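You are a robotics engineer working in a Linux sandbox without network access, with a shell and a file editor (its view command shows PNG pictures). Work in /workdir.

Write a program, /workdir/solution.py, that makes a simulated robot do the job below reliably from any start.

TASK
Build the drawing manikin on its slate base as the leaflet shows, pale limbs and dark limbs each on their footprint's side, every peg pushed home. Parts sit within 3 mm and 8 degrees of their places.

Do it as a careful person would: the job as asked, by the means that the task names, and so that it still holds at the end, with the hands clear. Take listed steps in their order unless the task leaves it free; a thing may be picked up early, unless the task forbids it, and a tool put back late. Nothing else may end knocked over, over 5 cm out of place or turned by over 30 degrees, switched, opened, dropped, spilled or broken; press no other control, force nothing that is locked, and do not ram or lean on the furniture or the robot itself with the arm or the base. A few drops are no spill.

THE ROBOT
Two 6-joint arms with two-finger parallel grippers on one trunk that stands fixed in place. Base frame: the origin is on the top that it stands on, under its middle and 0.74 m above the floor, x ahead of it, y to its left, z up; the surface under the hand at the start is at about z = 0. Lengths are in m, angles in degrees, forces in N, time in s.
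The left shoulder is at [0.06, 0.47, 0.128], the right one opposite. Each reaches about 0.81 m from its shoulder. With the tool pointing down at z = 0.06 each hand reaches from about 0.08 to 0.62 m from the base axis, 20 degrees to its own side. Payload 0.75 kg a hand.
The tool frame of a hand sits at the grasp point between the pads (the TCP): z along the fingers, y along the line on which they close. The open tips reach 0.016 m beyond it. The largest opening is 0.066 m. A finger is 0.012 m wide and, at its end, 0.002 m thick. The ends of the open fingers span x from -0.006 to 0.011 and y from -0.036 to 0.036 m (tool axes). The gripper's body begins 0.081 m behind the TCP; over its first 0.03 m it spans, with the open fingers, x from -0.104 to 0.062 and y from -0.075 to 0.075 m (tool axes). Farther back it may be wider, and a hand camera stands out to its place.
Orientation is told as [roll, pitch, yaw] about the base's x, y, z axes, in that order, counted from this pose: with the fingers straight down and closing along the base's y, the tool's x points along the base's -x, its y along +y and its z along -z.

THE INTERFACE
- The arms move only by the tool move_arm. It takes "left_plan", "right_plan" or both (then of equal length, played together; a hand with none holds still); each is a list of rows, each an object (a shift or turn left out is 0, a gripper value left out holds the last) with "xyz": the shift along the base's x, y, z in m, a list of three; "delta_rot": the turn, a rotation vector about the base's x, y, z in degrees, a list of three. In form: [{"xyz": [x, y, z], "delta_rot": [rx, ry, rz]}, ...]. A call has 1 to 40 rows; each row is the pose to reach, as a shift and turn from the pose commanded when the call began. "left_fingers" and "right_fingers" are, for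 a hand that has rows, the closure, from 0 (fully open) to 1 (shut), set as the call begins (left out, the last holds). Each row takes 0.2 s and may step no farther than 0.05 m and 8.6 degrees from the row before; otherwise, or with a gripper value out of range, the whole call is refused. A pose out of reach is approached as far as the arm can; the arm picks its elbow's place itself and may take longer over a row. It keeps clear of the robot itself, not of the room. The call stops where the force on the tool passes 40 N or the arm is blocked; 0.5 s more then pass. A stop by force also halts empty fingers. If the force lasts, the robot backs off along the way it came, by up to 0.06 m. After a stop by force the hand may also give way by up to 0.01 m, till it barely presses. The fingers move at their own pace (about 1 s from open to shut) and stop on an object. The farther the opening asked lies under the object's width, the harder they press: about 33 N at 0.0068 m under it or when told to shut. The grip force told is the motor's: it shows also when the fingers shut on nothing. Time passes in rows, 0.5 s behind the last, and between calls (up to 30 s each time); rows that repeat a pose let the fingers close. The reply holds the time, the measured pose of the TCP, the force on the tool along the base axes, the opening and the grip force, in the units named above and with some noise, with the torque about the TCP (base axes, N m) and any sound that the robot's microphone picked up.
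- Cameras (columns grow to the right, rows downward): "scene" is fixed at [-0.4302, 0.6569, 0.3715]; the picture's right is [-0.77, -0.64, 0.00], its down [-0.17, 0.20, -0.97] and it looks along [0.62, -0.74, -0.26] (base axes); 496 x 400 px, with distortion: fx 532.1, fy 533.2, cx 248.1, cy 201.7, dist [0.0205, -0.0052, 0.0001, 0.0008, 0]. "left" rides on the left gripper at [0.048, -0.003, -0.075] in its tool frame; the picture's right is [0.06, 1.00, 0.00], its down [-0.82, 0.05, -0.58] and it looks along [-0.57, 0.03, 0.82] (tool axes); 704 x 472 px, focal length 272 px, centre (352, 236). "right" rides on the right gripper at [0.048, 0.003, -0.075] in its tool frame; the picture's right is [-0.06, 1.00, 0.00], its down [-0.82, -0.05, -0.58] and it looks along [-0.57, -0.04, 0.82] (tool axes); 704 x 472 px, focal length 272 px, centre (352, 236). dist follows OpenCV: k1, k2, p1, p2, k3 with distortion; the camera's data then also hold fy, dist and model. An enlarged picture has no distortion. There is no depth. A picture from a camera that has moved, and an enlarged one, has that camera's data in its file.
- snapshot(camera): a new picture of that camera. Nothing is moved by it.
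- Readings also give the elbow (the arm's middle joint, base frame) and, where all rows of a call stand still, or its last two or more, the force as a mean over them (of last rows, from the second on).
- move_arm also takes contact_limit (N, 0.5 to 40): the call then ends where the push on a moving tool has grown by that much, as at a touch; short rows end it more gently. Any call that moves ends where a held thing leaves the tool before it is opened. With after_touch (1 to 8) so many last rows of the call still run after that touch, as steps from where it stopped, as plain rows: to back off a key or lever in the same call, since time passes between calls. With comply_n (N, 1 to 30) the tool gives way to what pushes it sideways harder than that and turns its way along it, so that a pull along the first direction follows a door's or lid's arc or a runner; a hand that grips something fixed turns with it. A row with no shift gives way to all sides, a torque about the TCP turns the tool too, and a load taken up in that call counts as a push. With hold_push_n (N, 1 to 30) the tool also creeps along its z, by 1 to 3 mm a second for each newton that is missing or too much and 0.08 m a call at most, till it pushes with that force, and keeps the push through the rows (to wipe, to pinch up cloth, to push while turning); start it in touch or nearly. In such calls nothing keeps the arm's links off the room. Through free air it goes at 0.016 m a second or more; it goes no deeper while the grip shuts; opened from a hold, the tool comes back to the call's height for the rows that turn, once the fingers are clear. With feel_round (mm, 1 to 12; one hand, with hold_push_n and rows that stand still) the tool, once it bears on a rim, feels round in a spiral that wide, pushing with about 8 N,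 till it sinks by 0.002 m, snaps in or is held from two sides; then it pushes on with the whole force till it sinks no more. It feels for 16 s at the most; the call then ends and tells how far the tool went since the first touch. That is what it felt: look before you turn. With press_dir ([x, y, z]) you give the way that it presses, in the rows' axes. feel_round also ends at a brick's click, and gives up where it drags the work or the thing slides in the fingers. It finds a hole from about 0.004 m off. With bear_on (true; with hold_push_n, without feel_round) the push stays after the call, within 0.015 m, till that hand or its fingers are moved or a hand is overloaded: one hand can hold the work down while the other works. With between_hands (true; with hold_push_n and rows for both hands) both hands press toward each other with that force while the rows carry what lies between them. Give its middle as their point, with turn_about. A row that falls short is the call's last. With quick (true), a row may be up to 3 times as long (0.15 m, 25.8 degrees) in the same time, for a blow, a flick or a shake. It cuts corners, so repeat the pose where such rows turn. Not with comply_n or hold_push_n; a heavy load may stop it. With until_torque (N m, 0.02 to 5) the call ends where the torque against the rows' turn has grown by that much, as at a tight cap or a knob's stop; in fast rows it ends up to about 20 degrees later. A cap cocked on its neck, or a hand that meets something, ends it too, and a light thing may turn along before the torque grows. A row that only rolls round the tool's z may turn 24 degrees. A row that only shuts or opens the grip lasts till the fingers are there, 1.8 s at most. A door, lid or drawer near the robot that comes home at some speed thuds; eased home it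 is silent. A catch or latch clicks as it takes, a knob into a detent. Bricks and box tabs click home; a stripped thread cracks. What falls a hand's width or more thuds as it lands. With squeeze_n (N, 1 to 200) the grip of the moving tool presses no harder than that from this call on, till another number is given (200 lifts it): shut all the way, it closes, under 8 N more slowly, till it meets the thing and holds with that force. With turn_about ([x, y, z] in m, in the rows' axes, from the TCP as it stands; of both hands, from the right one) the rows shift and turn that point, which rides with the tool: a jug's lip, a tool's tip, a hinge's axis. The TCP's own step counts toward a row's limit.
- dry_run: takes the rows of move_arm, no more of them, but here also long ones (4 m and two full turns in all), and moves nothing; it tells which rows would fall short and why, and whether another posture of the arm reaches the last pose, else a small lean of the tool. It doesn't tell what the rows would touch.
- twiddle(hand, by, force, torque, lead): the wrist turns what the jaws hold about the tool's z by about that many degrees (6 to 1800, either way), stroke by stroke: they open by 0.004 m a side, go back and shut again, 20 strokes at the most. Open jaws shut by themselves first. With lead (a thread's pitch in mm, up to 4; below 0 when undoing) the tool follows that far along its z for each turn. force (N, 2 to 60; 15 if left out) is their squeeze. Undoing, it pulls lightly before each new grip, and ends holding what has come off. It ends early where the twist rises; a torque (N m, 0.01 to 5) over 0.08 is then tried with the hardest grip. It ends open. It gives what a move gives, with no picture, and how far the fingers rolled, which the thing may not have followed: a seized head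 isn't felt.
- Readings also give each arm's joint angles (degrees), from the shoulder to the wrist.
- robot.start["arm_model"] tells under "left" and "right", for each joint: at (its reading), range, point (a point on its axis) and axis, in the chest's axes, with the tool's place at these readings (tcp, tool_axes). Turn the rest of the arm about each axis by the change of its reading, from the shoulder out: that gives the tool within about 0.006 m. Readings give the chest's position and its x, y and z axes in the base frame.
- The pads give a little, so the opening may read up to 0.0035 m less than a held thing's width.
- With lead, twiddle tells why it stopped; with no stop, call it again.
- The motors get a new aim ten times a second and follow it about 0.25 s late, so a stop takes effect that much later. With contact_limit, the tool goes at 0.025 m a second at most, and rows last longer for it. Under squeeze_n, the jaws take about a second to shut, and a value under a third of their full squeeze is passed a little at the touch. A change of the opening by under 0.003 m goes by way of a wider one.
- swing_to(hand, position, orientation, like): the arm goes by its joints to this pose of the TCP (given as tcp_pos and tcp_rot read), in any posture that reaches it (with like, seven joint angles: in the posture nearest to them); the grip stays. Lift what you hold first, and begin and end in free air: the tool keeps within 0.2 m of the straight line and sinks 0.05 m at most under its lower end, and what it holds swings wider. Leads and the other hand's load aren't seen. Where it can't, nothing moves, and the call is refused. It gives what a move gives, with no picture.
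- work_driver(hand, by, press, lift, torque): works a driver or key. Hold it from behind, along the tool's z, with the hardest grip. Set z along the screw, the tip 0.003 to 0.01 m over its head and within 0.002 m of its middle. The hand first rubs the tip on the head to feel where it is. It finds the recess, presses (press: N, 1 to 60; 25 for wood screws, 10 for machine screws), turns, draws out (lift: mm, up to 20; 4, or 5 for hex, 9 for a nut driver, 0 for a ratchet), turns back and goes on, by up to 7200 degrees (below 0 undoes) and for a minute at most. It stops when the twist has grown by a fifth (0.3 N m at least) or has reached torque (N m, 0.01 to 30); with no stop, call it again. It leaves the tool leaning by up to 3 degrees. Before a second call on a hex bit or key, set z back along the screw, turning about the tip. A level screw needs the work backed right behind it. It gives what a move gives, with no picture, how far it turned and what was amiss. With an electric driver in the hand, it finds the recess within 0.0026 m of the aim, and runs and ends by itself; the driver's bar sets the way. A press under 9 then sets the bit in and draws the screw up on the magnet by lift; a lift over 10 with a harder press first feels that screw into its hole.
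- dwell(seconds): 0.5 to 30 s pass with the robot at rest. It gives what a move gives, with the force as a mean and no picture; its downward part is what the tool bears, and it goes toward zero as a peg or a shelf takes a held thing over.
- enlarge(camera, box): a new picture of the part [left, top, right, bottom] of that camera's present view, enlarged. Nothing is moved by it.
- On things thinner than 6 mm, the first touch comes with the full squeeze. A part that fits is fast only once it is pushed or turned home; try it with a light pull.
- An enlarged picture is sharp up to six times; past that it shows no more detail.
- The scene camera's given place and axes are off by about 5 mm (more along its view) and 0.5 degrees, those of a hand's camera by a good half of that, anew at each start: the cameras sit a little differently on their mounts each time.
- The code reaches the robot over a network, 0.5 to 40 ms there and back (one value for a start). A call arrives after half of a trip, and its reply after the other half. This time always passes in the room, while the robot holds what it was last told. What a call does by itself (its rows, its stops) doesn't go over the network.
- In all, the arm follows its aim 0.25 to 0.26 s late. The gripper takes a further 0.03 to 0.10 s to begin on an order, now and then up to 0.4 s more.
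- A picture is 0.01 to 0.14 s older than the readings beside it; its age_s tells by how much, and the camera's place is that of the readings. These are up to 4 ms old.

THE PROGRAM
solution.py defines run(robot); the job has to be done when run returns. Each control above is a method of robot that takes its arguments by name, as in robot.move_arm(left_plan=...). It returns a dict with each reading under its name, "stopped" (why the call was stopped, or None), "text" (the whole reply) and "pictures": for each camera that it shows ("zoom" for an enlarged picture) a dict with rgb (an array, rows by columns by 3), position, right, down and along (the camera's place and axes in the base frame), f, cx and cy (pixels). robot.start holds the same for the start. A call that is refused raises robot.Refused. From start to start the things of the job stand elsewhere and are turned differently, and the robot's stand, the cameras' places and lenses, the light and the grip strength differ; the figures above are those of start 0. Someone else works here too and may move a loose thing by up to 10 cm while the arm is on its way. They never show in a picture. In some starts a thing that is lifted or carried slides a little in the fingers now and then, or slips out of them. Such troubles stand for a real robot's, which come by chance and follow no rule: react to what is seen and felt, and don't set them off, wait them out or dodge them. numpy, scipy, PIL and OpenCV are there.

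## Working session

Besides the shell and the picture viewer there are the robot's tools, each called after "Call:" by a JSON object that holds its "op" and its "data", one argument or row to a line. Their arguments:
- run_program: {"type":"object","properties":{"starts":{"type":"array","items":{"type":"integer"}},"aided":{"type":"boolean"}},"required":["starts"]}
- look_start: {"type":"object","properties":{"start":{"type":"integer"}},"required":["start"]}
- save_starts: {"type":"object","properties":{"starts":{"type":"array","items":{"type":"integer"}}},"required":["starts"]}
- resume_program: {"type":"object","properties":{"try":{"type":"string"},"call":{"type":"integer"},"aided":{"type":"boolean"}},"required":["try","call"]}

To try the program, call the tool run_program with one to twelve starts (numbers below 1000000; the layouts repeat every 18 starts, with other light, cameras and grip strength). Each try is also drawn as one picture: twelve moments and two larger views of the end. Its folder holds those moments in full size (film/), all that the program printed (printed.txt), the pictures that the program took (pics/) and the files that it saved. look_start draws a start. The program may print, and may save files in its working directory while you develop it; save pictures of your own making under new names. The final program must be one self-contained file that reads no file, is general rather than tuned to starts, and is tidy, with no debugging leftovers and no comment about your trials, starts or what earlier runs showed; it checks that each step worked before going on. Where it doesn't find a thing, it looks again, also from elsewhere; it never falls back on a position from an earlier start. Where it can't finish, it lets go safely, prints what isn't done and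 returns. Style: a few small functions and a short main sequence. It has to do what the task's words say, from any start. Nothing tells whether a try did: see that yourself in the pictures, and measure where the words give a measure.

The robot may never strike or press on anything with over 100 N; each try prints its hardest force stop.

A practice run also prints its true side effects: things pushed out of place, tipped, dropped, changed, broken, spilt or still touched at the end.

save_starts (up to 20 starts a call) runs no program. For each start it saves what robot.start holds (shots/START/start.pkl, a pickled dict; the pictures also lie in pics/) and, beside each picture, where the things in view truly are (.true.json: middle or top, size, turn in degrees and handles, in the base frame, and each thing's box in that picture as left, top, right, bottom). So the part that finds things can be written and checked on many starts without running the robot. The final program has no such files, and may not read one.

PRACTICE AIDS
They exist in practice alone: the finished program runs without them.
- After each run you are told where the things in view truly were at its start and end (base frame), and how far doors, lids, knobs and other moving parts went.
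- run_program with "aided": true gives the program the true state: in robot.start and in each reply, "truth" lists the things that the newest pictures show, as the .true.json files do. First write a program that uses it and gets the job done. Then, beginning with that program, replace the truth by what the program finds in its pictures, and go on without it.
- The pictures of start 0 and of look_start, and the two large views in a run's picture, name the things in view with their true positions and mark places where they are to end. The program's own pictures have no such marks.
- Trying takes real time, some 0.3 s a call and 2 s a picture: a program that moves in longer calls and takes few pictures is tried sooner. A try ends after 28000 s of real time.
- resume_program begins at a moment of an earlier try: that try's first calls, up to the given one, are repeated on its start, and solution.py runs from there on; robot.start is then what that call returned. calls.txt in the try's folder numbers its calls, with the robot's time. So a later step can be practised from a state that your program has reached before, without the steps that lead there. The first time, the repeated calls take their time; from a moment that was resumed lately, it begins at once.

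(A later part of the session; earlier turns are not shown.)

```bash
cd /workdir; ls; wc -l src/*.py dev/*.py; cat mk.sh rs.sh
```

```text
bak
dev
mk.sh
mont.py
pics
rs.sh
runs
shots
solution.py
src
start0
   127 src/10_geometry.py
    91 src/20_shapes.py
    78 src/25_kit.py
   227 src/30_vision.py
   155 src/35_finding.py
   157 src/40_arm.py
    94 src/50_calibration.py
   231 src/60_planning.py
   186 src/70_bench.py
   334 src/80_job.py
    24 dev/a6.py
    19 dev/a7.py
    11 dev/a8.py
     4 dev/all.py
    28 dev/bias.py
    17 dev/bias2.py
    19 dev/cover.py
    15 dev/d.py
    19 dev/data.py
    19 dev/dry.py
    15 dev/e1.py
    11 dev/e2.py
    28 dev/e3.py
    14 dev/e4.py
     9 dev/e5.py
    14 dev/e6.py
    51 dev/env.py
    58 dev/fingerfit.py
    88 dev/hook.py
    30 dev/init1.py
    66 dev/kin.py
    19 dev/kinfit.py
    14 dev/miss.py
    11 dev/odd.py
    19 dev/ov.py
    13 dev/plot.py
    23 dev/rect.py
   108 dev/shapefit.py
    43 dev/shapes.py
     4 dev/sub.py
    33 dev/t_find.py
    21 dev/t_parts.py
    10 dev/tr.py
    83 dev/vis.py
    69 dev/x1.py
    14 dev/x2.py
    58 dev/x3.py
     9 dev/x4.py
    15 dev/x5.py
    31 dev/xlib.py
  2836 total
#!/bin/bash
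# ./mk.sh [extra files]: development build with logging hook
cd /workdir; cat src/*.py "$@" dev/hook.py > solution.py; python3 -c "import solution"
#!/bin/bash
# ./rs.sh run call [extra]: development build that resumes from a kept state
cd /workdir; python3 -c "
import pickle,base64
print('_RESUME=(%d,%r)'%($2,base64.b64encode(pickle.load(open('runs/$1/states.pkl','rb'))[$2])))" > /tmp/resume.py; shift; shift; ./mk.sh /tmp/resume.py "$@"
```

```bash
cd /workdir; for f in src/0*.py src/1*.py src/2*.py; do echo "#### $f"; cat $f; done
```

```text
#### src/0*.py
#### src/10_geometry.py
"""Builds the drawing manikin on its slate base, part by part, guided by the hand cameras."""
import re
from functools import cached_property
from itertools import product

import cv2
import numpy as np
from scipy.interpolate import CubicSpline
from scipy.ndimage import gaussian_filter1d, maximum_filter1d
from scipy.optimize import least_squares
from scipy.spatial import ConvexHull
from scipy.spatial.transform import Rotation

MM = 0.001
DEG = np.pi / 180
MM_DEG = np.repeat([MM, DEG], 3)
SIDES = {"left": 1.0, "right": -1.0}


class Trouble(Exception):
    """A step did not work out."""


# ---------------------------------------------------------------- geometry

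def pose(rotation=np.eye(3), position=(0, 0, 0)):
    frame = np.eye(4)
    frame[:3, :3], frame[:3, 3] = rotation, position
    return frame


def shift(x=0.0, y=0.0, z=0.0):
    return pose(position=(x, y, z))


def turn(x=0.0, y=0.0, z=0.0):
    return pose(cv2.Rodrigues(np.array([x, y, z], float))[0])


def nudge(six):
    """A small motion from three shifts and a rotation vector."""
    return pose(turn(*six[3:])[:3, :3], six[:3])


def inverse(frame):
    return pose(frame[:3, :3].T, -frame[:3, :3].T @ frame[:3, 3])


def apply(frame, points):
    return np.asarray(points) @ frame[:3, :3].T + frame[:3, 3]


def change(start, end):
    """Shift and rotation vector that lead from one pose to another."""
    rotation = Rotation.from_matrix(end[:3, :3] @ start[:3, :3].T)
    return np.r_[end[:3, 3] - start[:3, 3], rotation.as_rotvec()]


def changed(start, six):
    return pose(turn(*six[3:])[:3, :3] @ start[:3, :3], start[:3, 3] + six[:3])


def distance(one, other):
    return np.linalg.norm(one[:3, 3] - other[:3, 3])


def yaw_of(frame):
    return np.arctan2(frame[1, 0], frame[0, 0])


def lean_of(frame):
    return np.arccos(np.clip(frame[2, 2], -1, 1))


def levelled(frame, height):
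    return shift(*frame[:2, 3], height) @ turn(z=yaw_of(frame))


def tool_pose(position, heading, tilt):
    """The fingers lean by tilt from straight down toward the heading; the camera is below."""
    return shift(*position) @ turn(z=heading) @ turn(y=np.pi - tilt)


# ---------------------------------------------------------------- arm kinematics

UPPER_ARM = np.array([0.05955, 0.0, 0.3])
FOREARM, WRIST_TO_TCP = 0.3, 0.1998
JOINT_RANGE = np.radians([[-170, -100, 20, -170, 12, -170], [170, 67, 172, 170, 122, 170]])


def shoulder(side):
    return np.array([0.06, 0.47 * SIDES[side], 0.128])


def forward(side, q):
    elbow = shift(*shoulder(side)) @ turn(z=q[0]) @ turn(y=q[1]) @ shift(*UPPER_ARM)
    wrist = elbow @ turn(y=q[2] - np.pi / 2) @ shift(FOREARM) @ turn(x=q[3]) @ turn(y=q[4])
    return wrist @ turn(x=q[5]) @ shift(WRIST_TO_TCP) @ turn(y=np.pi / 2)


def wrist_radius(q):
    """How far the wrist stands out from the axis of the arm's waist."""
    return UPPER_ARM @ [np.cos(q[1]), 0, np.sin(q[1])] + FOREARM * np.sin(q[1] + q[2])


def jacobian(side, q, held=np.eye(4)):
    """How a frame that rides on the tool shifts and turns with each joint."""
    here = forward(side, q) @ held
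    return np.stack([change(here, forward(side, q + d) @ held) for d in 1e-4 * np.eye(6)], 1) / 1e-4


def joints_for(side, tool):
    """Joint angles, elbow up, for a pose of the tool; the elbow is straight if it is too far."""
    x, y, z = tool[:3, 3] - WRIST_TO_TCP * tool[:3, 2] - shoulder(side)
    reach, upper = np.linalg.norm([x, y, z]), np.linalg.norm(UPPER_ARM)
    crank = np.arctan2(UPPER_ARM[0], UPPER_ARM[2])
    cosines = [(upper**2 + reach**2 - FOREARM**2) / (2 * upper * reach),
               (upper**2 + FOREARM**2 - reach**2) / (2 * upper * FOREARM)]
    at_shoulder, at_elbow = np.arccos(np.clip(cosines, -1, 1))
    waist = np.arctan2(y, x)
    lift = np.arctan2(np.hypot(x, y), z) - at_shoulder - crank
    bend = np.pi - at_elbow + crank
    m = (turn(z=waist) @ turn(y=lift + bend - np.pi / 2)).T @ tool @ turn(y=-np.pi / 2)
    return np.array([waist, lift, bend, np.arctan2(m[1, 0], -m[2, 0]),
                     np.arccos(np.clip(m[0, 0], -1, 1)), np.arctan2(m[0, 1], m[0, 2])])


#### src/20_shapes.py
# ---------------------------------------------------------------- shapes of the kit
# A shape is a list of convex pieces, each a cloud of points. Measures are given in mm.
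# A part's origin is the mouth of its socket, with z up and x toward the dark side.

_ANGLES = np.linspace(0, 2 * np.pi, 48, endpoint=False)
ROUND = np.stack([np.cos(_ANGLES), np.sin(_ANGLES)], 1)
SQUARE = np.array([[1.0, 1.0], [-1.0, 1.0], [-1.0, -1.0], [1.0, -1.0]])


def loft(z, rx, ry=None, x=0, y=0, section=ROUND, smooth=False):
    """Rings of the given half widths and centres, stacked along z."""
    rings = np.stack(np.broadcast_arrays(z, rx, rx if ry is None else ry, x, y), 1).astype(float)
    if smooth:
        count = len(rings)
        rings = CubicSpline(np.arange(count), rings)(np.linspace(0, count - 1, 3 * count - 2))
    xy = rings[:, None, 1:3] * section + rings[:, None, 3:5]
    return np.dstack([xy, np.repeat(rings[:, :1], len(section), 1)]).reshape(-1, 3) * MM


def barrel(*args, **kwargs):
    return loft(*args, **kwargs, smooth=True)


def ball(z, radius, bottom, top, x=0):
    """A ball that is cut off flat below and above."""
    ends = np.arcsin(np.clip(np.array([bottom - z, top - z]) / radius, -1, 1))
    latitude = np.linspace(*ends, 15)
    return loft(z + radius * np.sin(latitude), radius * np.cos(latitude), x=x)


def slab(half_x, half_y, bottom, top, rounding):
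    corners = loft([bottom + rounding, top - rounding], half_x - rounding, half_y - rounding,
                   section=SQUARE)
    bead = ball(0, rounding, -rounding, rounding)[::2]
    outward = np.sign(corners - corners.mean(0))
    return np.vstack([c + bead[(bead * o > -1e-9).all(1)] for c, o in zip(corners, outward)])


def peg(z, x=0, length=10.5, section=ROUND):
    return loft([z, z + length - 1.3, z + length], [3, 3, 1.68], x=x, section=section)


_SHIN = barrel([0, 11.9, 25.8, 39.6, 52.4, 58.6, 62.1],
               [6.67, 7.66, 9.57, 11.05, 10.64, 9.47, 7.69]).reshape(-1, len(ROUND), 3)
SHAPES = {
    "foot": [barrel([0, 2.9, 7.2, 10.6, 15], [9.5, 10, 9.9, 8.95, 7.3],
                    [22.4, 23.25, 20.8, 14.65, 6.9], y=[-10.2, -9.9, -8.2, -3, 0.4]),
             ball(20.1, 8.45, 13.2, 26), peg(26)],
    "shin": [np.vstack(_SHIN[:4]), np.vstack(_SHIN[3:6]), np.vstack(_SHIN[5:]),
             ball(67.55, 9.2, 60, 74), peg(74)],
    "thigh": [barrel([0, 10, 25.1, 41.8, 55.3, 60.7, 64.1],
                     [8.33, 10.34, 12.41, 13.74, 13.07, 11.72, 9.63]),
              ball(70.3, 10.92, 61.5, 78), peg(78)],
    "pelvis": [barrel([0, 6.85, 16, 24.1, 30.2], [28, 29.84, 28.65, 24.07, 17.2],
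                      [14.4, 17.2, 17.7, 15.75, 12.5]),
               ball(39.2, 15.43, 26.8, 50), peg(50, section=SQUARE)],
    "chest": [barrel([0, 14, 30.1, 45, 53, 59.1, 62.7],
                     [15.94, 22.04, 27.31, 28.37, 27.22, 18.45, 6.07],
                     [12.24, 15.58, 18.88, 18.31, 16.41, 12, 6.05]),
              slab(53, 7, 32, 40, 3.1), peg(62),
              peg(40, 43, 15.3, SQUARE), peg(40, -43, 15.3, SQUARE)],
    "neck": [barrel([0, 4.7, 12.2, 18], [7.61, 9.13, 8.71, 6.95]), peg(18)],
    "head": [barrel([0, 8.1, 17.7, 28.6, 36.65, 42.2, 44.3],
                    [7.13, 11.92, 14.87, 16.01, 13.51, 8.21, 0.5])],
    "upper arm": [ball(9, 12, 0, 21),
                  barrel([9, 16.3, 25.7, 37.2, 46.9], [7.2, 8.64, 8.93, 7.98, 6.17],
                         y=9)[:, [2, 0, 1]],
                  ball(9, 9.47, 0, 15.5, x=54), peg(15.5, 54)],
    "forearm": [barrel([0, 8.35, 18.7, 32.1, 46], [7, 8.67, 8.7, 7.23, 5.74]),
                ball(50.8, 7.45, 44.8, 56), peg(56)],
    "hand": [barrel([0, 8.3, 17.6, 28.2, 34.7, 38.1], [6.05, 9.67, 10.92, 10.03, 6.81, 2.94],
                    [6.07, 6.62, 5.93, 4.31, 3.13, 1.89]),
             barrel([9, 16.1, 23], [3.24, 2.63, 2.03], x=[6.24, 12.07, 13.59])],
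}
BASE_PIECES = [(slab(64.8, 54.9, 0, 22.1, 3.2), "slate"),
               (loft([22.2], 12.6, 26.25, x=-17, y=-10), "print"),
               (loft([22.2], 12.6, 26.25, x=17, y=-10), "print"),
               (peg(22, -17, 8.1, SQUARE), "pale"), (peg(22, 17, 8.1, SQUARE), "dark")]
MAT_TOP = 9 * MM

# One finger in the tool's frame, with y counted from half the opening.
FINGER_BLADE = MM * np.array([[8.84, 0, 16.44], [-0.98, -0.1, 16.18], [8.62, 1.59, 17.09],
                              [-22.17, 5.83, -41.46], [19.08, 25.22, -35.99], [19.4, 7.9, -36]])
FINGER_KNUCKLE = loft([7, 38], 9, 15, x=14, y=-50)[:, [0, 2, 1]]


def finger_pieces(width, pieces=(FINGER_BLADE, FINGER_KNUCKLE)):
    return [((piece + [0, width / 2, 0]) * [1, side, 1], "finger")
            for piece in pieces for side in (1, -1)]


#### src/25_kit.py
# ---------------------------------------------------------------- the parts and their places

# The leaflet's order: each kind with the place of its socket on the dark side (x, z in mm).
LEAFLET = [("foot", 17, 22), ("shin", 17, 48), ("thigh", 17, 122), ("pelvis", 0, 200),
           ("chest", 0, 250), ("neck", 0, 312), ("head", 0, 330), ("upper arm", 43, 290),
           ("forearm", 97, 305.5), ("hand", 97, 361.5)]
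# These kinds slide home and keep some play (three shifts in mm, three turns); the others snap.
PLAY = {"pelvis": (0.4, 0.4, 0.5, 0.3, 0.4, 0.8), "upper arm": (0.3, 0.3, 0.5, 0.7, 1, 1.5),
        "forearm": (0.3, 0.3, 0.5, 1.2, 1.2, 0.01), "hand": (0.3, 0.3, 0.5, 1.2, 1.2, 8)}
ROUND_KINDS = ("shin", "thigh", "neck", "head", "forearm")


class Part:
    """One part: its shape, its place on the base, and where it was last seen lying loose."""

    def __init__(self, kind, tone, place):
        self.kind, self.tone, self.place = kind, tone, place
        self.name = f"{tone} {kind}" if place[0, 3] else kind
        self.pieces = [(cloud, tone) for cloud in SHAPES[kind]]
        self.coarse = [cloud if len(cloud) < 50 else cloud[::3] for cloud in SHAPES[kind]]
        self.cloud = np.vstack(self.coarse)
        volumes = [ConvexHull(cloud).volume for cloud in self.coarse]
        self.volume = sum(volumes)
        self.middle = np.average([cloud.mean(0) for cloud in self.coarse], 0, volumes)
        self.round = kind in ROUND_KINDS
        self.peg_length = {"foot": 8, "upper arm": 15.3}.get(kind, 10.5) * MM
        self.carrier = None  # the part on whose peg it goes
        self.pose = self.first_pose = None  # while it is loose
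        self.mounted = self.snapped = self.home = False

    def note(self, frame):
        """Notes where it is; of the poses that look alike, always the same one."""
        self.pose = max((frame @ twist for twist in self.alike()), key=lambda f: f[0, 0] - f[1, 0])
        if self.first_pose is None and lean_of(frame) < 8 * DEG:
            self.first_pose = self.pose

    def rests_on(self, other):
        return self is other or (self.carrier is not None and self.carrier.rests_on(other))

    def alike(self, step=15 * DEG):
        """The turns about its axis after which it looks the same."""
        if not self.round:
            step = np.pi if self.kind in ("pelvis", "chest") else 2 * np.pi
        return [turn(z=angle) for angle in np.arange(0, 2 * np.pi - 1e-6, step)]

    def apart(self, one, other):
        """How far its points lie from each other in two poses, at most."""
        points = self.cloud[::7] * ([0, 0, 1] if self.round else 1)
        return min(np.linalg.norm(apply(one @ twist, points) - apply(other, points), axis=1).max()
                   for twist in self.alike(2 * np.pi))

    def lying(self):
        """The ways in which it can lie on a level surface at height zero."""
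        faces = ConvexHull(self.cloud).equations
        down, depth = faces[:, :3], -faces @ np.r_[self.middle, 1]
        ways, known = [], [np.array([0, 0, -1.0])]
        for i in np.argsort(depth):
            steady = depth[i] <= min(2.2 * depth.min(), depth[down @ down[i] > 0.9].min())
            if steady and (np.array(known) @ down[i]).max() < 0.9:
                known += [apply(twist, down[i]) for twist in self.alike()]
                tipped = Rotation.align_vectors([0, 0, -1], down[i])[0].as_matrix()
                ways.append(pose(tipped, (0, 0, -faces[i, 3])))
        return ways


def kit():
    parts = []
    for kind, x, z in LEAFLET:
        for tone, side in (("pale", -1), ("dark", 1)) if x else (("pale", 0),):
            # Elbows point outward and thumbs inward.
            about = np.pi * ((kind, tone) in (("upper arm", "pale"), ("hand", "dark")))
            parts.append(Part(kind, tone, shift(side * x * MM, 0, z * MM) @ turn(z=about)))
    for number, part in enumerate(parts[2:], 2):
        part.carrier = min(parts[:number], key=lambda other: np.linalg.norm(
            apply(other.place, other.cloud) - part.place[:3, 3], axis=1).min())
    return parts

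cat: 'src/0*.py': No such file or directory
```

```bash
cd /workdir; for f in src/3*.py ; do echo "#### $f"; cat $f; done
```

```text
#### src/30_vision.py
# ---------------------------------------------------------------- seeing
# A body is a pair: its pieces, each with its tone, and its pose in the camera's frame.

LAYER = {"slate": 0, "print": 1, "pale": 2, "dark": 2, "finger": 3}
TONES = list(LAYER)


class View:
    """A picture from a hand: its lens, the camera's pose and the bodies that ride with it."""

    def __init__(self, picture, camera=None, riders=(), white=None):
        self.image = cv2.GaussianBlur(np.asarray(picture["rgb"], np.float32), (0, 0), 0.6)
        self.size = np.array(self.image.shape[1::-1])
        self.focal = picture["f"]
        self.centre = np.array([picture["cx"], picture["cy"]]) - 0.5
        self.camera, self.riders, self.white = camera, list(riders), white

    @cached_property
    def wood(self):
        return wood_map(self)

    def pixels(self, points):
        return points[..., :2] / points[..., 2:] * self.focal + self.centre

    def direction(self, pixel):
        ray = self.camera[:3, :3] @ np.append((pixel - self.centre) / self.focal, 1.0)
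        return ray / np.linalg.norm(ray)

    def on_level(self, pixel, height):
        """The point at this height that shows in the pixel."""
        ray = self.direction(pixel)
        return self.camera[:3, 3] + ray * (height - self.camera[2, 3]) / ray[2]

    def bodies(self, things):
        """Things of the room, each its pieces and pose, as bodies; the riders come last."""
        room = inverse(self.camera)
        return [(pieces, room @ frame) for pieces, frame in things] + self.riders

    def covered(self, things):
        """Where the fingers or the wood of these things show, with some margin."""
        tones = paint(self, silhouettes(self, self.bodies(things)))[..., 1]
        return cv2.dilate(tones, np.ones((5, 5))) > TONES.index("slate") + 1


def silhouettes(view, bodies):
    """The convex outlines of all pieces in view, from the back to the front."""
    found = []
    for number, (pieces, frame) in enumerate(bodies):
        for cloud, tone in pieces:
            points = apply(frame, cloud)
            points = points[points[:, 2] > 8 * MM]
            pixels = view.pixels(points)
            if len(points) > 2 and (pixels.max(0) > 0).all() and (pixels.min(0) < view.size).all():
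                hull = cv2.convexHull(pixels.astype(np.float32), returnPoints=False)[:, 0]
                order = (LAYER[tone], -np.linalg.norm(points.mean(0)))
                found.append((order, number, TONES.index(tone), points[hull]))
    return [item[1:] for item in sorted(found, key=lambda item: item[0])]


def paint(view, hulls):
    """For each pixel the body and the tone that lie in front, counted from one."""
    labels = np.zeros((*view.size[::-1], 2), np.uint8)
    for number, tone, corners in hulls:
        polygon = np.round(view.pixels(corners) * 16).astype(np.int32)
        cv2.fillConvexPoly(labels, polygon, (number + 1, tone + 1), shift=4)
    return labels


def walk_round(view, corners, gap):
    """Evenly spaced points on a convex outline, with their outward normals in the picture."""
    after = np.roll(corners, -1, 0)
    sides = view.pixels(after) - view.pixels(corners)
    lengths = np.hypot(*sides.T) + 1e-9
    way = np.r_[0, np.cumsum(lengths)]
    gap = min(gap, way[-1] / 16)
    stops = np.arange(gap / 2, way[-1], gap)
    i = np.searchsorted(way, stops) - 1
    share = ((stops - way[i]) / lengths[i])[:, None]
    share = share * corners[i, 2:] / (share * corners[i, 2:] + (1 - share) * after[i, 2:])
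    normals = sides[i, ::-1] * [1, -1] / lengths[i, None]
    return corners[i] + share * (after[i] - corners[i]), normals


class Outline:
    """The points at which the bodies ought to show an edge in a view."""

    def __init__(self, view, bodies):
        hulls = silhouettes(view, bodies)
        labels = paint(view, hulls)
        rows = [np.zeros((0, 8))]
        for number, tone, corners in hulls:
            points, normals = walk_round(view, corners, 12 if TONES[tone] == "slate" else 5)
            pixels = view.pixels(points)
            framed = ((pixels > 5) & (pixels < view.size - 6)).all(1)
            points, normals, pixels = points[framed], normals[framed], pixels[framed]
            inner, near, far = (labels[tuple(np.round(pixels + d * normals).astype(int).T[::-1])]
                                for d in (-1, 2, 4))
            clear = (inner == (number + 1, tone + 1)).all(1)
            for blocker in (tone + 1, TONES.index("finger") + 1):
                clear &= (near[:, 1] != blocker) & (far[:, 1] != blocker)
            weight = edge_trust(apply(inverse(bodies[number][1]), points), TONES[tone]) * clear
            tags = np.tile([number, tone], (len(points), 1))
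            rows.append(np.c_[points, normals, weight, tags][weight > 0])
        rows = np.vstack(rows)
        self.view, self.points, self.normals = view, rows[:, :3], rows[:, 3:5]
        self.weight, self.body, self.tone = rows[:, 5], *rows[:, 6:].T.astype(int)

    def edges(self, reach):
        """Offsets along each normal, in half pixels, and how clear an edge lies at each."""
        offsets = np.arange(-reach - 4, reach + 4.1, 0.5)
        normals = self.normals[:, None, None]
        grid = (self.view.pixels(self.points)[:, None, None] + offsets[:, None, None] * normals
                + np.arange(-2, 3)[:, None] * normals[..., ::-1] * [-1, 1])
        colours = cv2.remap(self.view.image, grid.reshape(len(grid), -1, 2).astype(np.float32),
                            None, cv2.INTER_LINEAR, borderMode=cv2.BORDER_REPLICATE)
        colours = colours.reshape(*grid.shape[:3], 3).mean(2)
        slope = np.linalg.norm(gaussian_filter1d(colours, 1.6, axis=1, order=1), axis=2)
        before, here, after = slope[:, 7:-9], slope[:, 8:-8], slope[:, 9:-7]
        peak = (here > before) & (here >= maximum_filter1d(slope, 7, axis=1)[:, 8:-8])
        fine = 0.25 * (before - after) / np.minimum(before - 2 * here + after, -1e-6)
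        logs = np.log(gaussian_filter1d(colours, 1.2, axis=1) + 10)
        inside, step = logs[:, 4:-12], logs[:, 4:-12] - logs[:, 12:-4]
        contrast = step.mean(2) ** 2 + 27 * step.var(2)
        woody = np.clip((inside[..., 0] - inside[..., 2] - 0.05) / 0.2, 0.1, 1)
        # Dark wood is glossy: its rim looks grey, but still darker than a light ground.
        shaded = (self.tone[:, None] == TONES.index("dark")) & (step.mean(2) < 0)
        woody[shaded] = np.maximum(woody[shaded], 0.75)
        woody[np.isin(self.tone, [TONES.index("slate"), TONES.index("finger")])] = 1
        return offsets[8:-8] + fine * peak, peak * woody * contrast / (contrast + 0.04)

    def match(self, blur):
        """For each point the offset of the likeliest edge and the belief in it."""
        if not len(self.points):
            return np.zeros(0), np.zeros(0)
        offsets, clarity = self.edges(int(3 * blur + 1))
        belief = clarity * np.exp(-0.5 * (offsets / blur) ** 2)
        best = np.arange(len(belief)), belief.argmax(1)
        return offsets[best], belief[best]

    def levers(self):
        """How far each point moves along its normal as its body shifts and turns."""
        depth = self.points[:, 2:]
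        along = -(self.normals * self.points[:, :2]).sum(1, keepdims=True) / depth
        push = np.hstack([self.normals, along]) * self.view.focal / depth
        return np.hstack([push, np.cross(self.points, push)])


def edge_trust(local, tone):
    """Rims that may lie in their own shadow count little; of a finger only the blade counts."""
    x, _, z = local.T
    if tone == "finger":
        return 1.0 * ((z > -18 * MM) | ((x < 0.33 * z - 6 * MM) & (z > -38 * MM)))
    return np.where(z < 1.5 * MM, 0.2, 1.0) * (0.5 if tone == "slate" else 1.0)


def motions(scene, guess, spread):
    """For each view, how its bodies shift and turn with one spread of each unknown."""
    def frames(values):
        return [np.array([frame for _, frame in bodies]) for _, bodies in scene(values)]

    undo = [np.linalg.inv(stack) for stack in frames(guess)]
    tried = [frames(guess + 1e-3 * step) for step in np.diag(spread)]
    result = []
    for i, back in enumerate(undo):
        d = np.array([trial[i] for trial in tried]) @ back
        six = np.concatenate([d[..., :3, 3], d[..., [2, 0, 1], [1, 2, 0]]], axis=2) / 1e-3
        result.append(six.transpose(1, 2, 0))
    return result


def best_draw(outlines, slopes, start, reach):
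    """The step, in spreads, that lays the most outline points on edges within reach."""
    clarity = np.vstack([o.edges(reach)[1] * o.weight[:, None] for o in outlines if len(o.points)])
    few = slice(None, None, len(clarity) // 300 + 1)
    clarity, slopes = np.pad(clarity[few], ((0, 0), (1, 1))), np.vstack(slopes)[few]
    rows, random = np.arange(len(slopes)), np.random.default_rng(0)
    steps = np.zeros((1, len(start)))
    scatter = np.eye(len(start))
    for blur in reach / 8 * 0.6 ** np.arange(4):
        drawn = random.normal(size=(3000, len(start))) @ scatter.T
        steps = np.vstack([steps, steps[random.integers(len(steps), size=3000)] + drawn])
        field = gaussian_filter1d(maximum_filter1d(clarity, int(3 * blur) | 1, axis=1), 1.5 * blur)
        field[:, [0, -1]] = 0
        columns = np.clip(np.round(2 * (steps @ slopes.T + reach)) + 1, 0, 4 * reach + 2)
        score = field[rows, columns.astype(int)].mean(1) - 0.003 * ((start + steps) ** 2).sum(1)
        steps = steps[np.argsort(-score)[:25]]
        stiffness = slopes.T @ slopes / len(slopes) / (0.6 * blur) ** 2 + 2 * np.eye(len(start))
        scatter = np.linalg.cholesky(np.linalg.inv(stiffness))
    return steps[0]


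def fit(scene, spread, guess=None, reach=0, blurs=(4, 2.5, 1.5, 1, 1)):
    """The unknowns that lay the outlines of a scene on the edges in its pictures.

    scene(unknowns) lists (view, bodies); the unknowns are expected within their spread of zero.
    With a reach (pixels) the outlines are first sought that far from where they are guessed.
    """
    spread = np.asarray(spread, float)
    guess = np.zeros(len(spread)) if guess is None else np.array(guess, float)
    for blur in (None,) * bool(reach) + tuple(blurs):
        outlines = [Outline(view, bodies) for view, bodies in scene(guess)]
        if not any(len(o.points) for o in outlines):
            break
        slopes = [np.einsum("ij,ijk->ik", o.levers(), motion[o.body])
                  for o, motion in zip(outlines, motions(scene, guess, spread))]
        if blur is None:
            guess += spread * best_draw(outlines, slopes, guess / spread, reach)
            continue
        stiffness, pull = np.eye(len(spread)), -guess / spread
        for outline, slope in zip(outlines, slopes):
            offset, belief = outline.match(blur)
            weighted = slope.T * belief * outline.weight / blur**2
            stiffness, pull = stiffness + weighted @ slope, pull + weighted @ offset
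        guess += spread * np.linalg.solve(stiffness, pull)
    return guess


def support(sights, numbers):
    """The share of these bodies' outlines that lies on edges, over a list of (view, bodies)."""
    found = total = 0.0
    for view, bodies in sights:
        outline = Outline(view, bodies)
        weight = outline.weight * np.isin(outline.body, numbers)
        found, total = found + weight @ outline.match(1.2)[1], total + weight.sum()
    return found / (total + 3)


#### src/35_finding.py
# ---------------------------------------------------------------- finding things by their wood

def white_of(view):
    """The colour of the table top, which fills most of a view from above."""
    logs = np.log(view.image + 6).reshape(-1, 3)
    logs = logs[view.image.reshape(-1, 3).max(1) < 248]
    return np.median(logs[logs.mean(1) > np.percentile(logs.mean(1), 75)], 0)


def wood_map(view):
    """For each pixel 0, or 1 if it has the colour of pale wood, or 2 if that of dark wood."""
    red, green, blue = np.moveaxis(np.log(view.image + 6) - view.white, 2, 0)
    warmth = red - blue
    sure = (warmth > 0.14) & (red - green > 0.25 * warmth)
    sure &= (green - blue > 0.3 * (red - green) - 0.12) & (view.image[..., 0] > 12)
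    sure = cv2.morphologyEx(sure.astype(np.uint8), cv2.MORPH_OPEN, np.ones((3, 3)))
    # Glossy rims mirror what the wood stands on, so they need only be warmer than that.
    rim = int(view.focal / 110) * 2 + 1
    ground = cv2.erode(cv2.blur(warmth, (5, 5)), np.ones((3 * rim, 3 * rim)))
    wood = sure | (cv2.dilate(sure, np.ones((rim, rim))) & (warmth > ground + 0.2))
    darkness = cv2.blur(sure * (red - green - 0.53 * warmth), (rim, rim))
    return wood * np.where(darkness > 0, 2, 1)


class Blob:
    """A connected patch of wood colour."""

    def __init__(self, view, contour, tones):
        self.view = view
        self.corner, size = np.reshape(cv2.boundingRect(contour), (2, 2))
        self.mask = cv2.fillPoly(np.zeros(size[::-1], np.uint8), [contour - self.corner], 1) > 0
        pixels = np.argwhere(self.mask)[:, ::-1] + self.corner
        self.area, self.centre = len(pixels), pixels.mean(0)
        counts = np.bincount(tones[pixels[:, 1], pixels[:, 0]], minlength=3)
        self.tone = "dark" if counts[2] > counts[1] else "pale"


def blobs_in(view, known=()):
    """The patches of wood in a view, leaving out the known things."""
    tones = view.wood * ~view.covered(known)
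    contours = cv2.findContours((tones > 0).astype(np.uint8), cv2.RETR_EXTERNAL,
                                cv2.CHAIN_APPROX_SIMPLE)[0]
    blobs = [Blob(view, contour, tones) for contour in contours if cv2.contourArea(contour) > 40]
    return [blob for blob in blobs if view.direction(blob.centre)[2] < -0.4]


def guess_base(view):
    """Poses of the base at which a pale and a dark patch would be its two footprints."""
    blobs, poses = blobs_in(view), []
    for pale, dark in ((a, b) for a in blobs for b in blobs if (a.tone, b.tone) == ("pale", "dark")):
        a, b = (view.on_level(blob.centre, 22 * MM) for blob in (pale, dark))
        if 22 * MM < np.linalg.norm(b - a) < 52 * MM and 0.55 < pale.area / dark.area < 1.8:
            yaw = np.arctan2(*(b - a)[1::-1])
            poses.append(shift(*(a + b)[:2] / 2) @ turn(z=yaw) @ shift(y=10 * MM))
    return poses


def fit_thing(views, pieces, frame, spread, reach, known=(), pivot=None):
    """The pose near frame that suits the views best, and the share of the outline found there.

    The spread holds three shifts in mm and three turns in degrees, in the pivot's frame.
    """
    if pivot is None:
        pivot = shift(*apply(frame, np.vstack([cloud for cloud, _ in pieces]).mean(0)))

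    def moved(six):
        return pivot @ nudge(six) @ inverse(pivot) @ frame

    def scene(six):
        return [(view, view.bodies([(pieces, moved(six)), *known])) for view in views]

    six = fit(scene, np.multiply(spread, MM_DEG), reach=reach)
    return moved(six), support(scene(six), [0])


def see_base(view):
    """The pose of the bare base, or None."""
    fits = [fit_thing([view], BASE_PIECES, guess, (12, 12, 15, 4, 4, 4), 20)
            for guess in guess_base(view)]
    frame, share = max(fits, key=lambda item: item[1], default=(None, 0))
    return frame if share > 0.55 else None


def overlap(blob, part, frame):
    """Slides a part at its height onto a patch: how well it covers the patch, and its pose."""
    view = blob.view
    frame = frame.copy()
    middle = apply(frame, part.middle)
    frame[:3, 3] += view.on_level(blob.centre, middle[2]) - middle
    seen = inverse(view.camera) @ frame
    hulls = [cv2.convexHull(view.pixels(apply(seen, cloud)).astype(np.float32))[:, 0]
             for cloud in part.coarse]
    origin = np.floor(np.vstack(hulls).min(0))
    shape = np.zeros((np.vstack(hulls).max(0) - origin + 2).astype(int)[::-1], np.uint8)
    for hull in hulls:
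        cv2.fillConvexPoly(shape, ((hull - origin) * 16).astype(np.int32), 1, shift=4)
    pixels = np.argwhere(shape)[:, ::-1]
    centre = pixels.mean(0)
    x, y = np.round(pixels - centre + blob.centre - blob.corner).astype(int).T
    inside = (x >= 0) & (y >= 0) & (x < blob.mask.shape[1]) & (y < blob.mask.shape[0])
    common = blob.mask[y[inside], x[inside]].sum()
    frame[:3, 3] += view.on_level(blob.centre, middle[2]) - view.on_level(centre + origin, middle[2])
    return common / (blob.area + len(pixels) - common), frame


def guess_part(blobs, part, rests):
    """For each patch that the part might be, how well it fits at best, and in which pose."""
    guesses = []
    for blob in (blob for blob in blobs if blob.tone == part.tone):
        for rest in rests:
            spins = np.arange(0, 360, 360 if part.round and rest[2, 2] > 0.99 else 15) * DEG
            tried = [overlap(blob, part, turn(z=spin) @ rest) for spin in spins[::3]]
            if max(score for score, _ in tried) > 0.4:
                tried = [overlap(blob, part, turn(z=spin) @ rest) for spin in spins]
                scores = np.array([score for score, _ in tried])
                best = scores >= np.maximum(0.55, maximum_filter1d(scores, 9, mode="wrap"))
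                guesses += [tried[i] for i in np.flatnonzero(best)]
    return [frame for _, frame in sorted(guesses, key=lambda item: -item[0])]


def agreement(views, part, frame, known):
    """How well a part's silhouettes agree with the patches of wood that they lie on, 0 to 1."""
    shares, weights = [0], [20]
    for view in views:
        free = ~view.covered(known)
        shows = paint(view, silhouettes(view, view.bodies([(part.pieces, frame)])))[..., 0] == 1
        shows &= free
        patches = cv2.connectedComponents(((view.wood > 0) & free).astype(np.uint8))[1]
        touched = np.isin(patches, np.unique(patches[shows])) & (patches > 0)
        same = shows & (view.wood == (1 if part.tone == "pale" else 2))
        shares.append(same.sum() / max((shows | touched).sum(), 1))
        weights.append(shows.sum())
    return np.average(shares, weights=weights)


def see_part(views, blobs, part, rests, spread, known):
    """The best pose of a part over several views, and how well the pictures bear it out."""
    tried, best = [], (None, 0)
    for guess in guess_part(blobs, part, rests):
        if len(tried) < 4 * len(rests) and all(part.apart(guess, t) > 10 * MM for t in tried):
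            tried.append(guess)
            frame, share = fit_thing(views, part.pieces, guess, spread, 14)
            share = np.sqrt(share * agreement(views, part, frame, known))
            best = max(best, (frame, share), key=lambda item: item[1])
    return best


def see_fallen(views, part, known):
    """The same for a part that may stand or lie, on a mat or beside it."""
    blobs = [blob for view in views for blob in blobs_in(view, known)]
    found = [see_part(views, blobs, part, [shift(z=MAT_TOP / 2) @ rest], (4, 4, 6, tip, tip, 8), known)
             for rest, tip in [(np.eye(4), 0.3)] + [(rest, 7) for rest in part.lying()]]
    return max(found, key=lambda item: item[1])
```

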